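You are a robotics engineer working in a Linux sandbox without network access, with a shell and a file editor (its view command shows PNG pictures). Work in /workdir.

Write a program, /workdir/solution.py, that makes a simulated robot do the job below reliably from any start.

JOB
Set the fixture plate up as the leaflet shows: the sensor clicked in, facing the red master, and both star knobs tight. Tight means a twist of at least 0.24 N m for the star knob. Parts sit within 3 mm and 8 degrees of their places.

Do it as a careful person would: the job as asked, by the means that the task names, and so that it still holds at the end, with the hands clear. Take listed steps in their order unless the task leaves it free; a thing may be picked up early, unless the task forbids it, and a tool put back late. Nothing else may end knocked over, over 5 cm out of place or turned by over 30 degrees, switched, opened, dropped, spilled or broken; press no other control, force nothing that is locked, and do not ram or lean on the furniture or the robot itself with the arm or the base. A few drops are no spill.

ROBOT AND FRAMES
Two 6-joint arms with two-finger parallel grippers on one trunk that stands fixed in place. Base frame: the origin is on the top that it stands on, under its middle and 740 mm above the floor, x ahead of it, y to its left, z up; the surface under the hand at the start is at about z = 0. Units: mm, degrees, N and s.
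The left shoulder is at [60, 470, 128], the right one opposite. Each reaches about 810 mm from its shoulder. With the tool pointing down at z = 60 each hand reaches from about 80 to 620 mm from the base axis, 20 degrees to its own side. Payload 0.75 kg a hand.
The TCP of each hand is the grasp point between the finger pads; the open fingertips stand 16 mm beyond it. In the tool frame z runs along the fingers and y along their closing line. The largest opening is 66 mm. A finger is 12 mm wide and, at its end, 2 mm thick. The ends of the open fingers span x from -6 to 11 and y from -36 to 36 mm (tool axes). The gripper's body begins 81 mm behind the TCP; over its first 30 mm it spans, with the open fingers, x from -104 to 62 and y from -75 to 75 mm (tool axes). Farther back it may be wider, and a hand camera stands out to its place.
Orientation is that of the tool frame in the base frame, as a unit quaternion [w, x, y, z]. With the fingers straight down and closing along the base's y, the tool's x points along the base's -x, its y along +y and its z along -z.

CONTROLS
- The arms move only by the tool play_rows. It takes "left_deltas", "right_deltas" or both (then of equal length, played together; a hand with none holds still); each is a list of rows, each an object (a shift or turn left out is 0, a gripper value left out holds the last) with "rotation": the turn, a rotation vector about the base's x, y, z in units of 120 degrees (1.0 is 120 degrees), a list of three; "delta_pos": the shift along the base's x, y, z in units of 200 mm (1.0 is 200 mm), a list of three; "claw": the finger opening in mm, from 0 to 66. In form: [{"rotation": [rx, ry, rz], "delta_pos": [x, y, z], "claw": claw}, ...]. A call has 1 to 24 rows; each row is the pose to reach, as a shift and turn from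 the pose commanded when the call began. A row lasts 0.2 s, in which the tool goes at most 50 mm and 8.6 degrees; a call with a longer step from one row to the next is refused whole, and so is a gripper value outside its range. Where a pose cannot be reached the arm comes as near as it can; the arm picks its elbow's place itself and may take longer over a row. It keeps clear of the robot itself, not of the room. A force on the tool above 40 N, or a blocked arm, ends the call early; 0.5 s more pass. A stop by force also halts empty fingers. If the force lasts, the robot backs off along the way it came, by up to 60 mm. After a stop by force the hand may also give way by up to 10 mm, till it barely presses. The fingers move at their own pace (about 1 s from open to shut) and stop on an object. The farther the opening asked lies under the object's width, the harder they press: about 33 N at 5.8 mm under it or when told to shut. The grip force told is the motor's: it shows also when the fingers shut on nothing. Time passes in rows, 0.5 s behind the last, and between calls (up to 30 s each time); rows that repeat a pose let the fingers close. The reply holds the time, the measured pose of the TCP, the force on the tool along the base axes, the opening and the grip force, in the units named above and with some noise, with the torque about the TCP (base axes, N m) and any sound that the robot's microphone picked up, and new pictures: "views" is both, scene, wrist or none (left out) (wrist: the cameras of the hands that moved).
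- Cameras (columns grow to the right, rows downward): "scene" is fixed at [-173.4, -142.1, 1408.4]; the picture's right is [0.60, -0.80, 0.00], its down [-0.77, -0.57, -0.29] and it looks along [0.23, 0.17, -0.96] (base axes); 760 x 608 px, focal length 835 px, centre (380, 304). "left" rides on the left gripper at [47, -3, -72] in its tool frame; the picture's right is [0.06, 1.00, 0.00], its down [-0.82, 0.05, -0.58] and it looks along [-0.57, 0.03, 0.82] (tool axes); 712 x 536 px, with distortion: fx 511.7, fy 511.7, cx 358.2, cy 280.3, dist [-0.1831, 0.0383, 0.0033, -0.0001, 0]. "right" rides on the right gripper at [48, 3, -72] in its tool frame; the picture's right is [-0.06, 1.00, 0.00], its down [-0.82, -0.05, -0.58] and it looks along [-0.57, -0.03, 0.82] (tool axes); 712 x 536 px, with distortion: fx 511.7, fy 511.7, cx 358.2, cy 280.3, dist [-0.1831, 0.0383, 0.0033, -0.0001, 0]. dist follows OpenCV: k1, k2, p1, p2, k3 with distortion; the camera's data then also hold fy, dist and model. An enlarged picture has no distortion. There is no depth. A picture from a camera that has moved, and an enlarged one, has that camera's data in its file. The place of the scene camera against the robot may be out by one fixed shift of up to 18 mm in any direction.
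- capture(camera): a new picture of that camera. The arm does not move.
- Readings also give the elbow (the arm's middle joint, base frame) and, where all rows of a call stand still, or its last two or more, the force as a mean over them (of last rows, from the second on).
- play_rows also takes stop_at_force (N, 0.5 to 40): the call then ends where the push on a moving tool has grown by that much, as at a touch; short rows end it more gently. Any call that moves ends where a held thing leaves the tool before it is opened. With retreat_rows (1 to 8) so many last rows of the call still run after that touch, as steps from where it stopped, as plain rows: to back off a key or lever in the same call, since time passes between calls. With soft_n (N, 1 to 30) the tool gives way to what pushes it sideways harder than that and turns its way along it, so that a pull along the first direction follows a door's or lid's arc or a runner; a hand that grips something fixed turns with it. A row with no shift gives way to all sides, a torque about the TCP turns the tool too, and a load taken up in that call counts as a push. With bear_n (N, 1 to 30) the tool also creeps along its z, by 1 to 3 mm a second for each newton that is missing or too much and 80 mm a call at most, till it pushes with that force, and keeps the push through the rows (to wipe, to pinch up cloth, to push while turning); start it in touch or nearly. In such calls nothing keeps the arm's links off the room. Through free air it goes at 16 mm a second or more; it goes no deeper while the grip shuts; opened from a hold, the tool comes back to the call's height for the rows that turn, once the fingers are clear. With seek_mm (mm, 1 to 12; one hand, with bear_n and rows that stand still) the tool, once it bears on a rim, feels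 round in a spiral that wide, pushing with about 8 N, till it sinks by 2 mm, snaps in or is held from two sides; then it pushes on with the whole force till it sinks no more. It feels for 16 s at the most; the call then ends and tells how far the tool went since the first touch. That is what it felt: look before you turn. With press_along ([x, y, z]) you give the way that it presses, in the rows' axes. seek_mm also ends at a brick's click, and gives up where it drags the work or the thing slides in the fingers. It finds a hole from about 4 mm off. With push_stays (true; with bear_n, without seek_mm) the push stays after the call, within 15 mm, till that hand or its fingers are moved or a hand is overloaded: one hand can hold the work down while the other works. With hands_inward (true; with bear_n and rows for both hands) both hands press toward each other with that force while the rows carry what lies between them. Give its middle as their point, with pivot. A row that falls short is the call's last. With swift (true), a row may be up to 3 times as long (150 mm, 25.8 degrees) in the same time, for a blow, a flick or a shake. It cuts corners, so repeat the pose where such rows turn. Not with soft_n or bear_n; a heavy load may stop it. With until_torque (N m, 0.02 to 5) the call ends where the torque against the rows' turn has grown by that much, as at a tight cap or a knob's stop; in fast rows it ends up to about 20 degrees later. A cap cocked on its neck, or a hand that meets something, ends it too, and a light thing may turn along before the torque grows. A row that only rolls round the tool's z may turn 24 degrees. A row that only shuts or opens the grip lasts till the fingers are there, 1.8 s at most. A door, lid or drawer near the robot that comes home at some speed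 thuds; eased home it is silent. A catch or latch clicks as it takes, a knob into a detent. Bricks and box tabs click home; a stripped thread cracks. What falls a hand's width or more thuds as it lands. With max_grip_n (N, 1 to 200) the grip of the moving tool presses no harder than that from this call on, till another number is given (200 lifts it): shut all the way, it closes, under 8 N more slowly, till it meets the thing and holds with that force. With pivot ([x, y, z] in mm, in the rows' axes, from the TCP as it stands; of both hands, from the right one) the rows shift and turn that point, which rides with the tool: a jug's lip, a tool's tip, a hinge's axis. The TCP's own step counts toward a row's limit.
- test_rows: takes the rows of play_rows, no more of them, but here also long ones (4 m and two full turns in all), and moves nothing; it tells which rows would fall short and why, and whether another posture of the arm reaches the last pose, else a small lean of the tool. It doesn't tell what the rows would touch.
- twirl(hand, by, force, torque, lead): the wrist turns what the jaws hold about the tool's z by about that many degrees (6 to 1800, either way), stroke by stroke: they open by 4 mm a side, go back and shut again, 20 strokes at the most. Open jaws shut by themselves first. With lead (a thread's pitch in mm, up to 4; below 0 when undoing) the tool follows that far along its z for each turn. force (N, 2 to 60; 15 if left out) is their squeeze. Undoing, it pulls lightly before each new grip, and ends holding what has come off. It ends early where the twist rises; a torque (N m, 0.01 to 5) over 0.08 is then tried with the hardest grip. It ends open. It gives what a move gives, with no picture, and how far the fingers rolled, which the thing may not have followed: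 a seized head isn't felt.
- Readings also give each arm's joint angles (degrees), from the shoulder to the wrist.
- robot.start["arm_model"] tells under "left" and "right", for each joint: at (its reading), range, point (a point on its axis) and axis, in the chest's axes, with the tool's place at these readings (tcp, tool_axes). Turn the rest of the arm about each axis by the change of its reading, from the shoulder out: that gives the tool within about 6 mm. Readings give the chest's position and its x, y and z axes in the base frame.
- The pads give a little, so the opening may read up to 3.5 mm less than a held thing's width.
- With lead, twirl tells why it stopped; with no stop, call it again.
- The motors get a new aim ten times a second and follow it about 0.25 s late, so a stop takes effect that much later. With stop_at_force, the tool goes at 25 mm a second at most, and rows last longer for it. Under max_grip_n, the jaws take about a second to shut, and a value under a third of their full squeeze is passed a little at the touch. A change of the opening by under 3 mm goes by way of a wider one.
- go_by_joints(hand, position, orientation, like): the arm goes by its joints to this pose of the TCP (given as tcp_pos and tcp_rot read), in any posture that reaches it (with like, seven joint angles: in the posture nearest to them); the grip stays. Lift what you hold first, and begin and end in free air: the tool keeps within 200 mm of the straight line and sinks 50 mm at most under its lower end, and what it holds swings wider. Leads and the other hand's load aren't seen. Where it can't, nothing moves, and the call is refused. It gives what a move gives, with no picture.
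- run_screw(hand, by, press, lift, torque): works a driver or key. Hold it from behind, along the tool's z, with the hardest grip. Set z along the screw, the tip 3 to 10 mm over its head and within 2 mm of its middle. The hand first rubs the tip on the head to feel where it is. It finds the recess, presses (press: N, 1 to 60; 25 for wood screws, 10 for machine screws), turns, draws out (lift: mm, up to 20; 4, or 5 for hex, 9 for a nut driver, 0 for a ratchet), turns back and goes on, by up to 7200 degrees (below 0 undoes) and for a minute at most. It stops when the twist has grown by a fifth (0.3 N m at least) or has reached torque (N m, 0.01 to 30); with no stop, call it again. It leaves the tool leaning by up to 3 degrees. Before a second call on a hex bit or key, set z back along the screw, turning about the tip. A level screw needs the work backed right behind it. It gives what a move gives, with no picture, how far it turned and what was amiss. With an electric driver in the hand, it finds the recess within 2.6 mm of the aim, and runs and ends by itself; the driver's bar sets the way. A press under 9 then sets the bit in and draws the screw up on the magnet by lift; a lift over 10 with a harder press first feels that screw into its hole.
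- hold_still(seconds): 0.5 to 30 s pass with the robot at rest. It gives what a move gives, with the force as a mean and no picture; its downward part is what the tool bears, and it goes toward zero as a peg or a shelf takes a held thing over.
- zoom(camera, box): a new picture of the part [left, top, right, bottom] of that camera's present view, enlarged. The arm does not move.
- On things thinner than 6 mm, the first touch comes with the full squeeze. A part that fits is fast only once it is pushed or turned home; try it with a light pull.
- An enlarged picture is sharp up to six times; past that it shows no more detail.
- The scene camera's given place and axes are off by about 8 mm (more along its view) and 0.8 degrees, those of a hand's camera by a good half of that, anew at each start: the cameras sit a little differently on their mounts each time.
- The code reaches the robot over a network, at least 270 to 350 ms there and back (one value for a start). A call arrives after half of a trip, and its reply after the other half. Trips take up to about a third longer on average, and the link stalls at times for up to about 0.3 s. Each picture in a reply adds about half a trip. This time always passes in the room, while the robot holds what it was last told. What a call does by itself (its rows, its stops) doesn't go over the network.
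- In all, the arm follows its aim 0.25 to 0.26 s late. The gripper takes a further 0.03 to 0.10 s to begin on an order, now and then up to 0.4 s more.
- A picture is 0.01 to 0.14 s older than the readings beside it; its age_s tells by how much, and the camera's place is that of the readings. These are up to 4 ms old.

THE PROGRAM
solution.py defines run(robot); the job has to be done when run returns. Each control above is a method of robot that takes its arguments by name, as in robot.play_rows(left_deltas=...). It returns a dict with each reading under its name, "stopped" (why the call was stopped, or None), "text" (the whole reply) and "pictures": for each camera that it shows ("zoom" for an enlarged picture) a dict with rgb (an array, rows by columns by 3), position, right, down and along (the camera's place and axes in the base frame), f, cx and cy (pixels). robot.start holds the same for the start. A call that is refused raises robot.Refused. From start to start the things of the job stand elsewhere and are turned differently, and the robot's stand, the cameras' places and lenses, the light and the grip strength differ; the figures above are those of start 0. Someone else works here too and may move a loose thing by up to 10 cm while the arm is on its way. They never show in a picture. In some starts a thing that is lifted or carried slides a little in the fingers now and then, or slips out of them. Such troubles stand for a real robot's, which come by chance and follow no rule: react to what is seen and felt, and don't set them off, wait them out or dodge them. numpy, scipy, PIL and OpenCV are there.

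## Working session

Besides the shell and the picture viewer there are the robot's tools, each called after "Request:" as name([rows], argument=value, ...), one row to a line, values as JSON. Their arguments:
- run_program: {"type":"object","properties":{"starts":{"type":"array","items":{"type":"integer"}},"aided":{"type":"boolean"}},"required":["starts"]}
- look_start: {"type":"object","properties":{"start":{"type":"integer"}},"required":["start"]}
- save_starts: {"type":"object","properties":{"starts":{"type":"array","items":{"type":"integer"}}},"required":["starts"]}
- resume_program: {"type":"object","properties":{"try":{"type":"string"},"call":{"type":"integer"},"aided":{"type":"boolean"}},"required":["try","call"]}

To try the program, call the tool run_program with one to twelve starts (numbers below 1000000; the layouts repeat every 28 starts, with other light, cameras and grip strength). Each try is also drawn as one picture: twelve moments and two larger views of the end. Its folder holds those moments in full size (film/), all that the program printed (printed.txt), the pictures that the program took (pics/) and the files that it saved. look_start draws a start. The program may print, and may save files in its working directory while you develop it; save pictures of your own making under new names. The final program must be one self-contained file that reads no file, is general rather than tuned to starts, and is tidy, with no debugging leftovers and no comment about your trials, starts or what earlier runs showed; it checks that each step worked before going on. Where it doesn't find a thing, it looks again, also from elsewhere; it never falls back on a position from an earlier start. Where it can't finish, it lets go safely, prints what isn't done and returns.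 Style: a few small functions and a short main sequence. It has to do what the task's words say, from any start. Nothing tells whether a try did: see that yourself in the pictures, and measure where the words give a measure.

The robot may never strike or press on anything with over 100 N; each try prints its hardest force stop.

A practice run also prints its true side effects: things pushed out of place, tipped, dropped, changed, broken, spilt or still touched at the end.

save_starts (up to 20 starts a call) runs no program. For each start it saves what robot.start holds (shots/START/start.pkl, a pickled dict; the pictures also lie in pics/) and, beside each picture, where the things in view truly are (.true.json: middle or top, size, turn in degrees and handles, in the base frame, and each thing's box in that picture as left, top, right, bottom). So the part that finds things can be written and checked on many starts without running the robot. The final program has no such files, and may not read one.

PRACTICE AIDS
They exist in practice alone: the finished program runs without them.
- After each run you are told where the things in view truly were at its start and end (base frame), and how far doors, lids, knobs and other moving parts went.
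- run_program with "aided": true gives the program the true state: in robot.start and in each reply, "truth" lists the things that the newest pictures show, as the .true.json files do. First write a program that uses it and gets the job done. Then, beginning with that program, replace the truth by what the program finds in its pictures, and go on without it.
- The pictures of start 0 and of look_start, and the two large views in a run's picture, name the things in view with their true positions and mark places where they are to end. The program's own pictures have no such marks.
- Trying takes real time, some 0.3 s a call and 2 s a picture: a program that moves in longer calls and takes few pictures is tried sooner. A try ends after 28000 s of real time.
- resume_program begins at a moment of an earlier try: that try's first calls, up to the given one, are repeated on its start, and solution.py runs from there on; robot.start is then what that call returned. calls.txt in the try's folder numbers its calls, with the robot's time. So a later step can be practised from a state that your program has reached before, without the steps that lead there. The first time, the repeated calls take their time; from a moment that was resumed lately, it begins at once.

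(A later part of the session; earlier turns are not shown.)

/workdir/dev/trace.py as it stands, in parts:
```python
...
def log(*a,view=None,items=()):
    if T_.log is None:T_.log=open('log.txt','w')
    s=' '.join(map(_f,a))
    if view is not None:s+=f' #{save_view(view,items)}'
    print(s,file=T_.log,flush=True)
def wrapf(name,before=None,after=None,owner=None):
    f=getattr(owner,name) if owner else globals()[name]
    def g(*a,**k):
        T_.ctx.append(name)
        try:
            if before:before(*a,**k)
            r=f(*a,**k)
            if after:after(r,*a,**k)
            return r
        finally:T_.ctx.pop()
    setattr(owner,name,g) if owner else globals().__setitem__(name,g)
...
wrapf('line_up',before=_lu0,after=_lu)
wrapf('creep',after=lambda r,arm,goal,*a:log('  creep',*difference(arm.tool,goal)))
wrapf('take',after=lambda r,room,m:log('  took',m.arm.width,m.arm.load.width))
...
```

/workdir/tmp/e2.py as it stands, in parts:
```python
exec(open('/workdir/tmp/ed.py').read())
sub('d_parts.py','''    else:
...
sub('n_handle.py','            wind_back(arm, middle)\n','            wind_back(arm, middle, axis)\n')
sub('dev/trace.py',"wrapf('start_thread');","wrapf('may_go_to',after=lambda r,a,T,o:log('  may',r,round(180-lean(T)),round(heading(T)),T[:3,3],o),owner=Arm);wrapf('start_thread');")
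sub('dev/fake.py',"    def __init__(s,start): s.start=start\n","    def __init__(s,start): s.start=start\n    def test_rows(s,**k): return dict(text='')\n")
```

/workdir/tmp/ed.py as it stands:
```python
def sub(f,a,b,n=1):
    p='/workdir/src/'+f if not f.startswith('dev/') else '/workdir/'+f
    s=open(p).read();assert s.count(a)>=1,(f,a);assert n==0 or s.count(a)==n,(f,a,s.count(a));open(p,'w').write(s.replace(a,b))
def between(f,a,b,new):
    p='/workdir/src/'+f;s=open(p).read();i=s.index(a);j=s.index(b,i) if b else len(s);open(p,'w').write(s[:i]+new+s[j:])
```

```bash
cd /workdir && python3 - <<'EOF'
exec(open('/workdir/tmp/ed.py').read())
sub('dev/trace.py','''            if before:before(*a,**k)
            r=f(*a,**k)
            if after:after(r,*a,**k)
            return r
''','''            if before:safely(before,*a,**k)
            r=f(*a,**k)
            if after:safely(after,r,*a,**k)
            return r
''')
sub('dev/trace.py','def wrapf(','''def safely(f_,/,*a,**k):
    try:f_(*a,**k)
    except Exception as e:log('TRACE ERROR',repr(e))
def wrapf(''')
sub('dev/trace.py',"lambda r,arm,goal,*a:log('  creep'","lambda r,arm,goal,*a,**k:log('  creep'")
EOF
cat dev/lib.py; sed -n 1,133p src/e_view.py; cat dev/state.py | head -30
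```

```text
import glob,os,sys,pickle,json,time
sys.path.insert(0,'/workdir/dev')
for _f in sorted(glob.glob('/workdir/src/*.py')): exec(compile(open(_f).read(),_f,'exec'))
np.set_printoptions(precision=2,suppress=True,linewidth=200)
from mont import mont
def overlay(view,items,gamma=.7,crop=None,scale=1):
    im=np.ascontiguousarray((255*(view.rgb[...,::-1]/255.)**gamma).clip(0,255).astype('u1'))
    if scale!=1: im=cv2.resize(im,None,fx=scale,fy=scale,interpolation=cv2.INTER_CUBIC)
    allp=[]
    for shape,T in items:
        s=shape.seen_edges(apply(inverse(T),view.pose[:3,3]))
        p=(view.project(apply(T,s[:,:3]))+.5)*scale-.5;allp.append(p)
        for u in p:
            if np.abs(u).max()<9000: cv2.circle(im,tuple((u*16).round().astype(int)),16,(0,255,0) ,-1,cv2.LINE_AA,4)
    if crop:
        p=np.vstack(allp);c=((p.min(0)+p.max(0))/2).astype(int);im=cv2.getRectSubPix(im,(crop,crop),(float(c[0]),float(c[1])))
    return im


# ---------------------------------------------------------------- pictures

def pick(image, pixels):
    x, y = np.moveaxis(np.clip(pixels, 0, np.array(image.shape[1::-1]) - 1).round().astype(int), -1, 0)
    return image[y, x]


class View:
    """A picture without distortion, and the pose that its camera had."""

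    maps = {}

    def __init__(self, picture, where):
        self.pose, self.f = where, picture["f"]
        self.centre = np.array([picture["cx"], picture["cy"]]) - 0.5
        self.rgb = np.ascontiguousarray(picture["rgb"], np.uint8)
        self.blind = np.zeros(self.rgb.shape[:2], np.uint8)
        if "dist" in picture:
            self.straighten(picture["dist"])
        self.blind[:3] = self.blind[-3:] = self.blind[:, :3] = self.blind[:, -3:] = 1
        self.border = self.blind

    def straighten(self, distortion, margin=(44, 32)):
        key = (self.f, *self.centre, *distortion)
        if key not in self.maps:
            old, new = (np.array([[self.f, 0, x], [0, self.f, y], [0, 0, 1]])
                        for x, y in (self.centre, self.centre + margin))
            size = tuple(np.array(self.blind.shape[::-1]) + 2 * np.array(margin))
            self.maps[key] = cv2.initUndistortRectifyMap(old, np.array(distortion), None, new, size, cv2.CV_32FC1)
        self.rgb = cv2.remap(self.rgb, *self.maps[key], cv2.INTER_CUBIC, borderMode=cv2.BORDER_REPLICATE)
        self.blind = cv2.remap(self.blind, *self.maps[key], cv2.INTER_NEAREST, borderValue=1)
        self.centre = self.centre + margin

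    def colours(self):
        return colour_map(self)

    def project(self, points):
        local = (points - self.pose[:3, 3]) @ self.pose[:3, :3]
        return self.centre + self.f * local[..., :2] / np.maximum(local[..., 2:], 1.0)

    def rays(self, pixels):
        flat = (np.asarray(pixels, float) - self.centre) / self.f
        return np.concatenate([flat, np.ones_like(flat[..., :1])], -1) @ self.pose[:3, :3].T

    def at_height(self, pixels, z):
        rays = self.rays(pixels)
        return self.pose[:3, 3] + rays * ((z - self.pose[2, 3]) / np.minimum(rays[..., 2], -0.02))[..., None]

    def shows(self, pixels):
        return pick(self.blind, pixels) == 0

    def outline(self, shape, where):
        """The shape's silhouette as a mask."""
        mask = np.zeros_like(self.blind)
        for solid in shape.solids:
            points = apply(where, solid.frame)
            points = points[(points - self.pose[:3, 3]) @ self.pose[:3, 2] > 10]
            if len(points) > 2:
                pixels = self.project(points).clip(-20000, 20000).round().astype(np.int32)
                cv2.fillConvexPoly(mask, cv2.convexHull(pixels), 1)
        return mask

    def nearest_edges(self, pixels, normals, reach):
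        """How far along its normal each pixel has a clear edge, and whether it has one."""
        steps = np.arange(-np.ceil(reach) - 2, np.ceil(reach) + 3)
        along = normals[:, None, ::-1] * [1, -1]
        lines = pixels[:, None] + normals[:, None] * steps[:, None]
        profile = np.mean([cv2.remap(self.rgb, (lines + side * along).astype(np.float32), None, cv2.INTER_LINEAR,
                                     borderMode=cv2.BORDER_REPLICATE) for side in (-1.2, 0, 1.2)], 0)
        slope = norm(profile[:, 2:] - profile[:, :-2])
        before, here, after = slope[:, :-2], slope[:, 1:-1], slope[:, 2:]
        strength = here / (norm(profile[:, 2:-2]) * 0.03 + 5)
        offsets = steps[2:-2] + 0.5 * (after - before) / np.maximum(2 * here - before - after, 1e-6)
        peak = (here >= before) & (here > after) & (strength > 1) & (np.abs(offsets) < reach)
        merit = np.where(peak, np.sqrt(strength) * np.exp(-1.5 * np.minimum(np.abs(offsets / reach), 2) ** 2), 0)
        best = np.arange(len(pixels)), merit.argmax(1)
        return np.where(peak[best], offsets[best], 0), peak[best]


def match_edges(shape, where, view, reach, blockers, slip):
    """For the shape's edge samples in view: the way to the picture's edge in pixels, whether there is one, and
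    how that way shrinks with a shift (mm) and a turn (degrees) of the shape and with a slip of the picture."""
    eye = view.pose[:3, 3]
    samples = shape.seen_edges(apply(inverse(where), eye))
    points, directions = apply(where, samples[:, :3]), samples[:, 3:6] @ where[:3, :3].T
    pixels = view.project(points)
    along = view.project(points + 0.1 * directions) - pixels
    depth = (points - eye) @ view.pose[:3, 2]
    keep = view.shows(pixels) & (norm(along) * depth > 0.03 * view.f)
    for other, at in blockers:
        keep &= ~other.hides(apply(inverse(at), points), apply(inverse(at), eye))
    if not keep.any():
        return np.zeros(0), np.zeros(0, bool), np.zeros((0, 6)), np.zeros((0, 2))
    points, pixels, normals = points[keep], pixels[keep], unit(along[keep, ::-1] * [1, -1])
    offsets, found = view.nearest_edges(pixels + slip, normals, reach)
    rate = np.c_[view.f * normals, -(normals * (pixels - view.centre)).sum(1)] @ view.pose[:3, :3].T
    rate /= depth[keep, None]
    return offsets, found, np.c_[rate, np.radians(np.cross(points - apply(where, shape.middle), rate))], normals


@dataclass
class Fit:
    pose: np.ndarray
    score: float
    samples: int


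def fit_edges(shape, start, views, spread, reaches=(8, 5, 3, 2, 1.5, 1.5), axes=np.eye(3), blockers=(), slack=0.0):
    """The pose at which the shape's edges lie best on those of the pictures.

    spread tells how far it may lie from start: three shifts and three turns along the given axes.
    slack tells by how many pixels each picture may be out.
    The score is the share of the shape's edges that the pictures bear out."""
    both = np.kron(np.eye(2), axes)
    slack = np.repeat(np.broadcast_to(slack, len(views)), 2) + 1e-3
    prior = block_diag(both @ np.diag(1 / np.square(spread, dtype=float)) @ both.T, np.diag(slack ** -2))
    centred, change = start @ shift(*shape.middle), np.zeros(len(prior))
    for reach in reaches:
        where = moved(centred, change[:3], change[3:6]) @ shift(*-shape.middle)
        offsets, found, rates, normals = zip(*(match_edges(shape, where, view, reach, blockers, slip)
                                               for view, slip in zip(views, change[6:].reshape(-1, 2))))
        offsets, found = np.concatenate(offsets), np.concatenate(found)
        rates, step = np.c_[np.vstack(rates), block_diag(*normals)], np.zeros(len(prior))
        for _ in range(4):
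            weights = found / (1 + ((offsets - rates @ step) / (0.25 * reach)) ** 2) / (0.7 * reach) ** 2
            step = np.linalg.solve(rates.T @ (rates * weights[:, None]) + prior,
                                   rates.T @ (weights * offsets) - prior @ change)
        change = change + step
    score = (found * np.exp(-0.5 * (offsets - rates @ step) ** 2 / 0.7 ** 2)).sum() / (len(found) + 10)
    return Fit(moved(centred, change[:3], change[3:6]) @ shift(*-shape.middle), score, len(found))
STATES={5: {'mounts': [[[0.059668939184160996, -0.817969203614216, -0.5721590684725375, 47.359195489075205], [0.9982178807773214, 0.04842088958819288, 0.0348780725946947, -2.815713641467866], [-0.0008247381824892339, -0.5732205503906965, 0.8194007080889774, -72.06065749989253], [0.0, 0.0, 0.0, 1.0]], [[-0.06017814933061605, -0.8173081787577784, -0.5730496761004102, 47.6552227314134], [0.9981873706248747, -0.04884165979597757, -0.03516340986555319, 3.6162584082371154], [0.0007506451498372295, -0.5741270183539678, 0.8187659026411896, -72.1678766595237], [0.0, 0.0, 0.0, 1.0]]], 'shoulders': [[60.1, 470.1, 128.0], [60.1, -469.9, 128.0]], 'plate': [[0.9999836233947248, -0.005723018640294102, 0.0, 299.8121595022501], [0.005723018640294102, 0.9999836233947248, 0.0, -95.69139552858451], [0.0, 0.0, 1.0, 32.0], [0.0, 0.0, 0.0, 1.0]], 'errors': [[-0.5626203239751028, -0.5420425228574929, 0.015874802121295266, 2.8611521146244296, 0.9545154203243211, -0.30748642527002884, -0.19532186918541192, -1.6779091442358611, 0.20985613638664266, -0.2605940248256948, 0.09643725067466656, 0.010477427083823815, -0.12178458001445645, 0.06921459996142519, -1.4406158411016199, -0.022602182656666192, 0.15632992839219548, -0.010412350839649713, -0.041624531291989744, -0.058760875139933395, 0.02240111977928232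, 0.23806048548078182, 0.4396966324943981], [-0.5677610522811615, -0.4067682395706137, -0.30514669382106163, 2.8693448474902334, -0.43455860972831634, -1.702733382256548, 4.406223292984293, -1.6231044737177711, 0.2948423609814725, 0.2415842827551764, -0.292297966153831, -0.01688481414056886, 0.12196682260545061, -0.06893077821138612, -0.9462949542576047, -0.4352727207216211, -0.24769355257341935, -0.035185341171469396, 0.022416848942153258, 0.024342654269240004, -0.03421775680642264, 0.33764112307919086, 0.5700168040019356]], 'wood': [[0.15874862670898438, -0.24177765846252441], [0.1793069839477539, -0.25398826599121094]], 'leaf': [[1.0, 0.0, 0.0, 507.0], [0.0, 1.0, 0.0, -107.0], [0.0, 0.0, 1.0, 0.0], [0.0, 0.0, 0.0, 1.0]], 'parts': [('pin rack', [[-0.0041, -1.0, 0.0005, 228.137], [1.0, -0.0041, 0.0006, 186.4034], [-0.0006, 0.0005, 1.0, -0.3574], [0.0, 0.0, 0.0, 1.0]]), ('master', [[0.4665, -0.8845, -0.0007, 411.2339], [0.8845, 0.4665, 0.0015, -325.8199], [-0.001, -0.0013, 1.0, 0.282], [0.0, 0.0, 0.0, 1.0]]), ('orange corner locator', [[0.8254, 0.5646, -0.0033, 142.0121], [-0.5646, 0.8254, 0.0016, -0.9319], [0.0036, 0.0005, 1.0, -0.2949], [0.0, 0.0, 0.0, 1.0]]), ('blue corner locator', [[0.3482, -0.9374, 0.0027, 424.1732], [0.9374, 0.3482, 0.002, -107.8344], [-0.0028, 0.0019, 1.0, 0.0763], [0.0, 0.0, 0.0, 1.0]]), ('blue corner locator', [[0.992, 0.1259, -0.0031, 412.8406], [-0.1259, 0.992, -0.0065, 152.8409], [0.0022, 0.0068, 1.0, -0.0111], [0.0, 0.0, 0.0, 1.0]]), ('blue corner locator', [[-0.964, -0.2658, -0.0065, 439.9637], [0.2657, -0.964, 0.013, 30.4935], [-0.0097, 0.0108, 0.9999, -0.4618], [0.0, 0.0, 0.0, 1.0]]), ('sensor', [[1.0, 0.0067, -0.0035, 302.7341], [-0.0067, 1.0, -0.0042, 97.5776], [0.0035, 0.0043, 1.0, -0.8489], [0.0, 0.0, 0.0, 1.0]]), ('rest pin', [[0.9965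, -0.0835, -0.0018, 167.2333], [0.0835, 0.9965, -0.0076, -112.6972], [0.0024, 0.0074, 1.0, 12.1245], [0.0, 0.0, 0.0, 1.0]]), ('rest pin', [[0.9989, -0.0462, 0.0091, 424.8233], [0.0462, 0.9989, 0.0044, 80.5348], [-0.0093, -0.004, 0.9999, 11.9644], [0.0, 0.0, 0.0, 1.0]]), ('rest pin', [[0.9995, 0.033, -0.0008, 288.4485], [-0.033, 0.9994, -0.0126, 133.7694], [0.0004, 0.0126, 0.9999, 11.6178], [0.0, 0.0, 0.0, 1.0]]), ('clamp strap', [[-0.8872, -0.4614, -0.0001, 274.0733], [0.4614, -0.8872, 0.0043, -294.9983], [-0.0021, 0.0038, 1.0, -0.3824], [0.0, 0.0, 0.0, 1.0]]), ('clamp strap', [[0.8794, 0.4761, 0.0008, 248.0249], [-0.4761, 0.8793, 0.0068, -470.7862], [0.0026, -0.0064, 1.0, 0.6007], [0.0, 0.0, 0.0, 1.0]]), ('sensor holder', [[0.9966, 0.0821, 0.0028, 120.9959], [-0.0821, 0.9966, -0.0018, 342.6461], [-0.003, 0.0016, 1.0, -0.1234], [0.0, 0.0, 0.0, 1.0]]), ('star knob', [[0.8258, -0.5639, 0.0055, 176.6277], [0.5639, 0.8258, -0.0024, -331.2091], [-0.0033, 0.0051, 1.0, 0.1527], [0.0, 0.0, 0.0, 1.0]]), ('star knob', [[0.9948, 0.1018, 0.0001, 117.0029], [-0.1018, 0.9948, 0.0005, -165.9502], [-0.0001, -0.0005, 1.0, 0.1295], [0.0, 0.0, 0.0, 1.0]]), ('heel post', [[1.0, -0.0042, 0.0003, 279.2603], [0.0042, 1.0, 0.0005, 289.8532], [-0.0003, -0.0005, 1.0, 11.7843], [0.0, 0.0, 0.0, 1.0]]), ('heel post', [[0.091, 0.8504, 0.5182, 214.2584], [0.3429, 0.4617, -0.8181, 87.7469], [-0.935, 0.2521, -0.2496, 11.5359], [0.0, 0.0, 0.0, 1.0]])]}, 13: {'mounts': [[[0.06215296683321255, -0.8176285458356651, -0.5723814896976359, 47.70656247343919], [0.9980657469082227, 0.05168166071798606, 0.034550988321058546, -2.7268337558058704], [0.001331751613676534, -0.5734218054626857, 0.8192592138374476, -71.66322819016764], [0.0, 0.0, 0.0, 1.0]], [[-0.059626783861025184, -0.8176128044796553, -0.572672636501259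, 48.05853532934492], [0.9982199121045264, -0.04809940912514652, -0.03526264198614002, 2.523566562439683], [0.0012859721697995666, -0.5737558268050308, 0.8190253948949655, -71.75150725805725], [0.0, 0.0, 0.0, 1.0]]], 'shoulders': [[59.9, 470.0, 128.0], [59.9, -470.0, 128.0]], 'plate': [[0.9999963198215168, -0.0027129952861580106, 0.0, 297.9702922244517], [0.0027129952861580106, 0.9999963198215168, 0.0, -102.37214239659669], [0.0, 0.0, 1.0, 32.0], [0.0, 0.0, 0.0, 1.0]], 'errors': [[1.1813961548273577, 0.2832956629844962, -0.18792965344695609, -3.640448530292898, 0.9893179174518096, -1.9445104068426315, 2.125112244067501, -0.8130963018634346, -1.1802161115691638, -0.5014705073710288, 0.4524734367129885, -0.03423646107009977, 0.19550133238542863, 0.342149303287126, -0.9413561699103693, -0.18039584986765214, -0.42537666613695135, -0.02617939424952746, -0.008657803723052223, -0.02800683854417182, 0.005580945030095096, -0.28023628806339723, -0.2106243374886723], [0.7250367805185488, -0.12423712617772661, -0.6762911287035474, -2.3939304507233943, 1.3389444768801326, -1.8829588886218291, 2.656905042440333, -2.043507353631545, 1.0972419605765855, -0.5739788064868057, 0.07951608173821736, -0.017971685168026632, -0.19506681661468092, -0.3415038665313693, -1.5676812891638037, -0.040293555205267985, -0.0630175794349375, -0.04759384219344885, 0.0025133273367805857, -0.025814989376182276, -0.01742325677840394, 0.0823945794023319, 0.5350617335001451]], 'wood': [[0.16055059432983398, -0.23180150985717773], [0.16657304763793945, -0.2436223030090332]], 'leaf': [[0.9993908270190958, -0.03489949670250097, 0.0, 502.39195208293256], [0.03489949670250097, 0.9993908270190958, 0.0, -97.32480468457982], [0.0, 0.0, 1.0, 0.0], [0.0, 0.0, 0.0, 1.0]], 'parts': [('pin rack', [[-0.0027, -0.9998, 0.0206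, 226.9769], [0.9999, -0.003, -0.0144, 187.4882], [0.0145, 0.0205, 0.9997, 1.6299], [0.0, 0.0, 0.0, 1.0]]), ('master', [[-0.4861, 0.8739, 0.0006, 405.9255], [-0.8739, -0.4861, -0.0011, -466.786], [-0.0006, -0.0011, 1.0, -0.8749], [0.0, 0.0, 0.0, 1.0]]), ('orange corner locator', [[0.2035, -0.9791, -0.0071, 304.4894], [0.9791, 0.2034,< truncated 15461 characters >r knob', [[0.7203, -0.6937, -0.0038, 204.5417], [0.6937, 0.7203, 0.0026, -308.488], [0.001, -0.0046, 1.0, -0.9955], [0.0, 0.0, 0.0, 1.0]]), ('heel post', [[0.9998, 0.0185, 0.0031, 215.1227], [-0.0185, 0.9998, 0.0014, 68.7475], [-0.0031, -0.0015, 1.0, 11.0306], [0.0, 0.0, 0.0, 1.0]]), ('heel post', [[0.9996, 0.0292, -0.0025, 207.804], [-0.0292, 0.9996, -0.0016, 147.7793], [0.0025, 0.0017, 1.0, 11.8756], [0.0, 0.0, 0.0, 1.0]])]}, 30: {'mounts': [[[0.06107563052590588, -0.8171913807911451, -0.573121291278316, 47.81164971071212], [0.9981292003701694, 0.048390140485513676, 0.037369689217306316, -3.3198959643694934], [-0.002804768131029733, -0.5743314735102488, 0.8186180377998504, -71.65392133530383], [0.0, 0.0, 0.0, 1.0]], [[-0.060397034726718715, -0.8173406000369802, -0.5729804025683671, 47.31544216537492], [0.9981743005116437, -0.04975070323614736, -0.03424811419040473, 2.3749565779092823], [-0.0005138037657867128, -0.5740027970826427, 0.8188531766727125, -71.8556783695492], [0.0, 0.0, 0.0, 1.0]]], 'shoulders': [[60.1, 470.0, 128.0], [60.1, -470.0, 128.0]], 'plate': [[0.9999328361455325, -0.01158978852057397, 0.0, 296.97876435165057], [0.01158978852057397, 0.9999328361455325, 0.0, 3.3003295233293946], [0.0, 0.0, 1.0, 32.0], [0.0, 0.0, 0.0, 1.0]], 'errors': [[-0.23426178861665028, -0.1607057106642629, -0.057709535050044995, 2.275816030702561, 2.2945010550320224, -3.452075468074264, 2.0986841010028674, -5.275907183632924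, -2.594314645066182, 0.2192871090122345, -0.2561078580721472, -0.022594444058814736, 0.07672545715495263, -0.4952183099881445, -2.2119265708810825, -0.038772229700431315, -0.4027832422636349, 0.08383519020643761, 0.008162503610147026, 0.0724681079730819, 0.13469435881784192, 0.05202867735864113, 0.21157930252254722], [0.9934460048605205, -0.013640965026025463, -0.2005403618870226, -0.7296504406355563, -0.5917040761148391, 2.727892138991475, 0.08153841673133372, 2.743916311012777, -0.19001220996332158, 0.4053205161189342, -0.04779200631356335, 0.028911376158284083, -0.07739413571900171, 0.49488052152146883, 0.297792165765289, -0.2414023582420285, 0.004629423374810804, -0.019600813838664514, -0.026972373229281386, -0.03720305591888843, -0.013189506520138809, -0.11800250018462047, 0.1808502436131145]], 'wood': [[0.19699811935424805, -0.28995227813720703], [0.21007156372070312, -0.3083014488220215]], 'leaf': [[0.9975640502598242, -0.0697564737441253, 0.0, 495.1901893912151], [0.0697564737441253, 0.9975640502598242, 0.0, 54.098701553105116], [0.0, 0.0, 1.0, 0.0], [0.0, 0.0, 0.0, 1.0]], 'parts': [('pin rack', [[-0.0094, -0.9999, 0.0043, 223.9118], [0.9999, -0.0094, -0.0055, 292.3297], [0.0055, 0.0042, 1.0, 0.5856], [0.0, 0.0, 0.0, 1.0]]), ('master', [[-0.0156, -0.9999, -0.0004, 68.4158], [0.9999, -0.0156, 0.0007, -307.1071], [-0.0007, -0.0004, 1.0, -0.2911], [0.0, 0.0, 0.0, 1.0]]), ('orange corner locator', [[-0.9999, 0.012, 0.0008, 107.5181], [-0.012, -0.9999, 0.0084, 366.1568], [0.0009, 0.0084, 1.0, 0.2614], [0.0, 0.0, 0.0, 1.0]]), ('blue corner locator', [[-0.8504, 0.5261, -0.0086, 108.3175], [-0.5261, -0.8504, 0.0027, 35.7628], [-0.0059, 0.0068, 1.0, -0.2743], [0.0, 0.0, 0.0, 1.0]]), ('blue corner locator', [[0.575, -0.8181, -0.0096, 398.7501], [0.818, 0.5751, -0.0146, 357.0845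], [0.0174, 0.0005, 0.9998, -0.9604], [0.0, 0.0, 0.0, 1.0]]), ('blue corner locator', [[-0.6395, -0.7688, 0.0009, 81.8418], [0.7687, -0.6395, -0.0092, 211.5744], [0.0076, -0.0052, 1.0, 0.3683], [0.0, 0.0, 0.0, 1.0]]), ('sensor', [[0.7515, 0.6596, -0.0111, 425.0622], [-0.6597, 0.7516, -0.0, -39.2364], [0.0083, 0.0073, 0.9999, -0.4601], [0.0, 0.0, 0.0, 1.0]]), ('rest pin', [[0.9998, 0.0191, 0.0076, 211.0203], [-0.0191, 0.9998, -0.0012, 26.0433], [-0.0076, 0.0011, 1.0, 12.0874], [0.0, 0.0, 0.0, 1.0]]), ('rest pin', [[1.0, -0.0039, 0.0045, 307.6522], [0.0039, 1.0, 0.0045, 358.3469], [-0.0045, -0.0045, 1.0, 11.6072], [0.0, 0.0, 0.0, 1.0]]), ('rest pin', [[0.9999, 0.0132, 0.001, 268.4516], [-0.0132, 0.9999, 0.0097, 405.7176], [-0.0009, -0.0097, 1.0, 11.3254], [0.0, 0.0, 0.0, 1.0]]), ('clamp strap', [[-0.7761, 0.6305, 0.0012, 162.3442], [-0.6306, -0.7761, -0.0012, -206.5482], [0.0002, -0.0016, 1.0, 0.1973], [0.0, 0.0, 0.0, 1.0]]), ('clamp strap', [[0.015, 0.9997, -0.0198, 447.2017], [-0.9999, 0.0151, 0.0059, -345.1749], [0.0062, 0.0197, 0.9998, -0.1141], [0.0, 0.0, 0.0, 1.0]]), ('sensor holder', [[0.0011, 1.0, -0.0067, 435.2539], [-1.0, 0.0011, -0.0008, 261.2717], [-0.0008, 0.0067, 1.0, -0.2521], [0.0, 0.0, 0.0, 1.0]]), ('star knob', [[0.6489, -0.7609, -0.008, 409.0945], [0.7609, 0.6489, 0.0016, 68.9177], [0.0039, -0.0071, 1.0, -0.1859], [0.0, 0.0, 0.0, 1.0]]), ('star knob', [[0.6361, -0.7716, -0.0099, 360.6058], [0.7716, 0.6361, -0.0026, -174.43], [0.0083, -0.006, 0.9999, -0.1409], [0.0, 0.0, 0.0, 1.0]]), ('heel post', [[0.9999, 0.011, 0.0047, 334.4891], [-0.0111, 0.9999, 0.0106, 427.6685], [-0.0046, -0.0106, 0.9999, 10.5397], [0.0, 0.0, 0.0, 1.0]]), ('heel post', [[0.9998, -0.0175, 0.0015, 389.7046], [0.0175, 0.9998, 0.0023, 221.7344], [-0.0015, -0.0023, 1.0, 11.0556], [0.0,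 0.0, 0.0, 1.0]])]}, 37: {'mounts': [[[0.06096082622350264, -0.8166595490544488, -0.5738910685873511, 47.203199176057694], [0.998138734113841, 0.04890531101875937, 0.036432650408342704, -2.8148969572129943], [-0.0016867506531829774, -0.575043869189423, 0.818120836661609, -71.96877338586299], [0.0, 0.0, 0.0, 1.0]], [[-0.06051221303322606, -0.8172185747538758, -0.5731422800239617, 47.354894937774645], [0.9981667665763901, -0.050217776496199594, -0.03378285106695414, 3.471125136739886], [-0.0011739575187068136, -0.574135851520371, 0.8187592111376352, -72.07707829620605], [0.0, 0.0, 0.0, 1.0]]], 'shoulders': [[59.8, 470.0, 127.9], [59.8, -470.0, 127.9]], 'plate': [[0.9999847246686417, 0.005527244284528649, 0.0, 296.2098758649123], [-0.005527244284528649, 0.9999847246686417, 0.0, 0.1597092672818443], [0.0, 0.0, 1.0, 32.0], [0.0, 0.0, 0.0, 1.0]], 'errors': [[0.430523114563755, -0.23600742838546732, 0.0763443509314855, -2.464924087440933, 0.07447968642102278, 3.140601041331504, 0.2972355500692075, -1.450809938453005, -5.626206293411263, -0.041034453681804146, 0.2873493620702303, 0.07759843912145689, -0.06586135083046776, 2.1914855119483874, -1.0766102673063422, -0.9366413689429341, -0.836439334046664, 0.01697910161712573, -0.01947131401985251, -0.034085694115949645, -0.0008813686013310422, -0.1468061577979831, 0.14935657057410295], [-1.0945941637484133, -0.12063140767462661, -0.2246415038280337, 2.0615171072791614, 2.5390168161945366, -1.2755897462829702, -4.072973186088323, -4.484217730905563, 6.889086933595888, -0.28579753889583104, 0.3761824962492633, 0.010215972317934092, 0.0655098814566632, -2.1914101936378887, 0.3353703601229128, 0.5943982795547971, 0.21028784078245769, -0.09985446179222489, -0.030258083700111266, -0.11931005006886393, -0.09639305676802079, 0.09783342356632024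, 0.4237198001196365]], 'wood': [[0.15500593185424805, -0.24294614791870117], [0.1641101837158203, -0.2537803649902344]], 'leaf': [[0.9986295347545738, 0.052335956242943835, 0.0, 509.34224396211425], [-0.052335956242943835, 0.9986295347545738, 0.0, 121.20052539900416], [0.0, 0.0, 1.0, 0.0], [0.0, 0.0, 0.0, 1.0]], 'parts': [('pin rack', [[0.006, -1.0, 0.0068, 228.1746], [1.0, 0.006, 0.001, 305.1495], [-0.0011, 0.0068, 1.0, 0.3328], [0.0, 0.0, 0.0, 1.0]]), ('master', [[0.7648, 0.6443, 0.0005, 208.5113], [-0.6443, 0.7648, 0.0012, -379.208], [0.0004, -0.0012, 1.0, -0.3164], [0.0, 0.0, 0.0, 1.0]]), ('orange corner locator', [[-0.7892, 0.6142, -0.0069, 53.3405], [-0.6142, -0.7892, 0.0012, 227.5013], [-0.0047, 0.0052, 1.0, -0.2306], [0.0, 0.0, 0.0, 1.0]]), ('blue corner locator', [[-0.8866, 0.4625, 0.0034, 416.9465], [-0.4624, -0.8866, 0.0139, 173.5522], [0.0094, 0.0107, 0.9999, -0.3936], [0.0, 0.0, 0.0, 1.0]]), ('blue corner locator', [[-0.9991, -0.0413, -0.0086, 332.9679], [0.0412, -0.9991, 0.0119, 219.6559], [-0.0091, 0.0115, 0.9999, -0.0179], [0.0, 0.0, 0.0, 1.0]]), ('blue corner locator', [[0.5008, -0.8655, -0.0078, 299.5072], [0.8655, 0.5007, 0.0111, 328.4294], [-0.0057, -0.0123, 0.9999, -1.3535], [0.0, 0.0, 0.0, 1.0]]), ('sensor', [[-0.976, 0.2179, -0.0049, 121.4955], [-0.2179, -0.9759, 0.0049, 143.3533], [-0.0037, 0.0058, 1.0, -0.4099], [0.0, 0.0, 0.0, 1.0]]), ('rest pin', [[0.9999, -0.0063, 0.0086, 373.5345], [0.0063, 1.0, 0.0003, 233.0949], [-0.0086, -0.0002, 1.0, 12.4504], [0.0, 0.0, 0.0, 1.0]]), ('rest pin', [[0.9999, -0.015, -0.001, 116.326], [0.015, 0.9999, 0.0017, 310.6329], [0.001, -0.0018, 1.0, 11.0561], [0.0, 0.0, 0.0, 1.0]]), ('rest pin', [[0.9998, -0.0155, -0.0078, 79.7925], [0.0155, 0.9999, 0.0004, 338.0765], [0.0078, -0.0005, 1.0, 11.1587], [0.0, 0.0, 0.0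, 1.0]]), ('clamp strap', [[-0.6281, 0.7781, -0.0107, 123.6087], [-0.7782, -0.628, 0.009, 17.9589], [0.0003, 0.0139, 0.9999, -0.5251], [0.0, 0.0, 0.0, 1.0]]), ('clamp strap', [[0.5345, -0.845, -0.017, 399.584], [0.8452, 0.5343, 0.0149, -248.9305], [-0.0035, -0.0223, 0.9997, -0.3182], [0.0, 0.0, 0.0, 1.0]]), ('sensor holder', [[0.2843, -0.9587, 0.0009, 433.8454], [0.9587, 0.2843, -0.0014, -52.644], [0.0011, 0.0012, 1.0, 0.2237], [0.0, 0.0, 0.0, 1.0]]), ('star knob', [[0.9993, 0.0367, -0.0055, 450.7298], [-0.0366, 0.9993, 0.0044, -110.3986], [0.0056, -0.0042, 1.0, 0.1245], [0.0, 0.0, 0.0, 1.0]]), ('star knob', [[0.8788, -0.4773, -0.0, 254.5875], [0.4772, 0.8788, 0.0055, -218.834], [-0.0026, -0.0049, 1.0, -0.5766], [0.0, 0.0, 0.0, 1.0]]), ('heel post', [[0.9994, -0.0336, 0.0014, 214.3908], [0.0336, 0.9994, 0.0015, 57.6088], [-0.0014, -0.0014, 1.0, 11.8495], [0.0, 0.0, 0.0, 1.0]]), ('heel post', [[0.9996, -0.0269, 0.0049, 415.0401], [0.0269, 0.9996, -0.0018, 324.4111], [-0.0048, 0.0019, 1.0, 11.2277], [0.0, 0.0, 0.0, 1.0]])]}, 42: {'mounts': [[[0.06034564282513856, -0.8161717975424517, -0.5746494586165938, 47.76279088371044], [0.998177400364574, 0.04903670982675693, 0.035174969662923494, -3.025562568496184], [-0.0005298994640046097, -0.5757247588784854, 0.8176433948983313, -71.86050221187622], [0.0, 0.0, 0.0, 1.0]], [[-0.06110503863344771, -0.816320091877754, -0.5743584959328967, 46.920225608945145], [0.998131340443262, -0.0499524883991478, -0.03519341028758332, 2.721901626820298], [3.8451814411482915e-05, -0.5754357101357438, 0.8178470162701764, -71.95647073293406], [0.0, 0.0, 0.0, 1.0]]], 'shoulders': [[59.8, 470.1, 128.0], [59.8, -469.9, 128.0]], 'plate': [[0.999994205354645, 0.003404299800565699, 0.0, 300.34288281393833], [-0.003404299800565699, 0.999994205354645, 0.0, -1.2598256256715612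], [0.0, 0.0, 1.0, 32.0], [0.0, 0.0, 0.0, 1.0]], 'errors': [[-1.053216720725396, 0.2415844929553313, 0.11161654289971312, 2.76342633205819, -0.5839337752582189, -2.343771459212983, 5.653218996004047, 2.486183719269256, -5.304845427238226, 0.17117902166347296, 0.4743582872452257, -0.07788880468052956, -0.03496172451971846, -2.1825416990954074, 0.13658181760490806, 0.29553855324944217, 0.23915491996176036, -0.03245885244574272, -0.01973587111370253, -0.02108791829778107, -0.027009185192677074, 0.11513486101858555, -0.20642813717476458], [0.694741861603359, 0.4366318477354555, 0.11031686632703357, -2.7810216024408154, 0.4478640824688971, -1.1453288227498564, -2.7894983943640788, 2.669981215149532, -2.3782891920979545, -0.10113522301501153, -0.04336623859680896, -0.05325022444653093, 0.034374070917827786, 2.1814748582550925, 0.5007688234992022, -0.17764090697818394, -0.42069012420429885, -0.06633893118285554, 0.028141213324026946, 0.03951607242667008, -0.006374673154688715, -0.2033365099471647, -0.31382311805534113]], 'wood': [[0.19628000259399414, -0.28768205642700195], [0.2080848217010498, -0.27443695068359375]], 'leaf': [[0.9998476951563913, -0.01745240643728351, 0.0, 520.2726549263292], [0.01745240643728351, 0.9998476951563913, 0.0, -72.831810088481], [0.0, 0.0, 1.0, 0.0], [0.0, 0.0, 0.0, 1.0]], 'parts': [('pin rack', [[0.3702, -0.929, 0.0021, 321.109], [0.929, 0.3701, -0.0063, 307.677], [0.005, 0.0042, 1.0, 0.9372], [0.0, 0.0, 0.0, 1.0]]), ('master', [[-0.7359, -0.6771, 0.0008, 426.1679], [0.6771, -0.7359, -0.0025, -367.5435], [0.0023, -0.0013, 1.0, -0.8942], [0.0, 0.0, 0.0, 1.0]]), ('orange corner locator', [[0.0259, -0.9997, -0.0004, 423.9276], [0.9997, 0.0259, 0.0044, 120.6], [-0.0044, -0.0005, 1.0, 0.0807], [0.0, 0.0, 0.0, 1.0]]), ('blue corner locator', [[0.1562, -0.9877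, -0.0049, 254.9179], [0.9876, 0.1562, -0.013, 484.2225], [0.0136, -0.0028, 0.9999, -1.1904], [0.0, 0.0, 0.0, 1.0]]), ('blue corner locator', [[0.5543, 0.8322, -0.0145, 457.9211], [-0.8323, 0.5542, -0.0066, 224.8068], [0.0025, 0.0157, 0.9999, -0.5676], [0.0, 0.0, 0.0, 1.0]]), ('blue corner locator', [[-0.0449, -0.999, 0.0085, 425.4937], [0.999, -0.0449, -0.0054, 332.4588], [0.0058, 0.0082, 0.9999, -0.1419], [0.0, 0.0, 0.0, 1.0]]), ('sensor', [[0.9982, 0.0588, -0.0084, 463.4374], [-0.0588, 0.9983, 0.0005, 52.0565], [0.0084, 0.0, 1.0, -0.3745], [0.0, 0.0, 0.0, 1.0]]), ('rest pin', [[0.9999, -0.0126, 0.0051, 428.2699], [0.0126, 0.9999, -0.0004, 9.6225], [-0.0051, 0.0005, 1.0, 12.1101], [0.0, 0.0, 0.0, 1.0]]), ('rest pin', [[1.0, 0.0019, 0.004, 287.4815], [-0.002, 1.0, 0.0098, 163.3238], [-0.004, -0.0098, 0.9999, 12.3859], [0.0, 0.0, 0.0, 1.0]]), ('rest pin', [[-1.0, 0.0056, -0.0033, 393.6641], [0.0056, 1.0, -0.0018, 297.9964], [0.0033, -0.0018, -1.0, 11.868], [0.0, 0.0, 0.0, 1.0]]), ('clamp strap', [[-0.8372, -0.5468, 0.0056, 264.9499], [0.5468, -0.8372, 0.0051, -176.9641], [0.0019, 0.0073, 1.0, 0.0903], [0.0, 0.0, 0.0, 1.0]]), ('clamp strap', [[0.7128, -0.7006, -0.0318, 274.7235], [0.7013, 0.7126, 0.0216, -278.123], [0.0075, -0.0377, 0.9993, 0.1172], [0.0, 0.0, 0.0, 1.0]]), ('sensor holder', [[-0.3119, 0.9501, -0.0014, 348.5481], [-0.9501, -0.3118, 0.0073, 490.2556], [0.0065, 0.0036, 1.0, -0.8133], [0.0, 0.0, 0.0, 1.0]]), ('star knob', [[0.9721, -0.2345, -0.0051, 150.2905], [0.2345, 0.9721, 0.0047, -15.908], [0.0039, -0.0058, 1.0, 0.4263], [0.0, 0.0, 0.0, 1.0]]), ('star knob', [[0.8724, -0.4888, -0.0028, 234.6909], [0.4888, 0.8723, 0.0074, -386.5485], [-0.0012, -0.0079, 1.0, 0.5046], [0.0, 0.0, 0.0, 1.0]]), ('heel post', [[0.9998, -0.0186, -0.0044, 118.233], [0.0186, 0.9998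, 0.0031, 174.6014], [0.0044, -0.0032, 1.0, 11.0805], [0.0, 0.0, 0.0, 1.0]]), ('heel post', [[0.9989, 0.0478, -0.0, 185.9342], [-0.0478, 0.9989, -0.0011, 38.5265], [-0.0, 0.0011, 1.0, 11.5625], [0.0, 0.0, 0.0, 1.0]])]}}
def restore(robot,n):
    D=STATES[n]
    def init(self,robot,hand):
        k=HANDS.index(hand);self.robot,self.hand,self.load,self.errors=robot,hand,None,NO_ERRORS;self.shoulder=np.array(D['shoulders'][k]);self.mount=np.array(D['mounts'][k]);self.take(robot.start)
    Arm.__init__=init
    room=Room(robot);room.plate=np.array(D['plate']);NAME={k.name:k for k in KINDS_BY_CLARITY}
    for a,e,w in zip(room.arms,D['errors'],D['wood']):a.errors=np.array(e);a.wood=np.array(w)
    P=[Part(NAME[n],moved(np.array(T))) for n,T in D['parts']]
    room.fixed=[(PLATE,room.plate),(LEAFLET,np.array(D['leaf'])),(RACK.shape,P[0].pose)];room.parts=P[1:]
    for a in room.arms: room.park(a)
    return room
```

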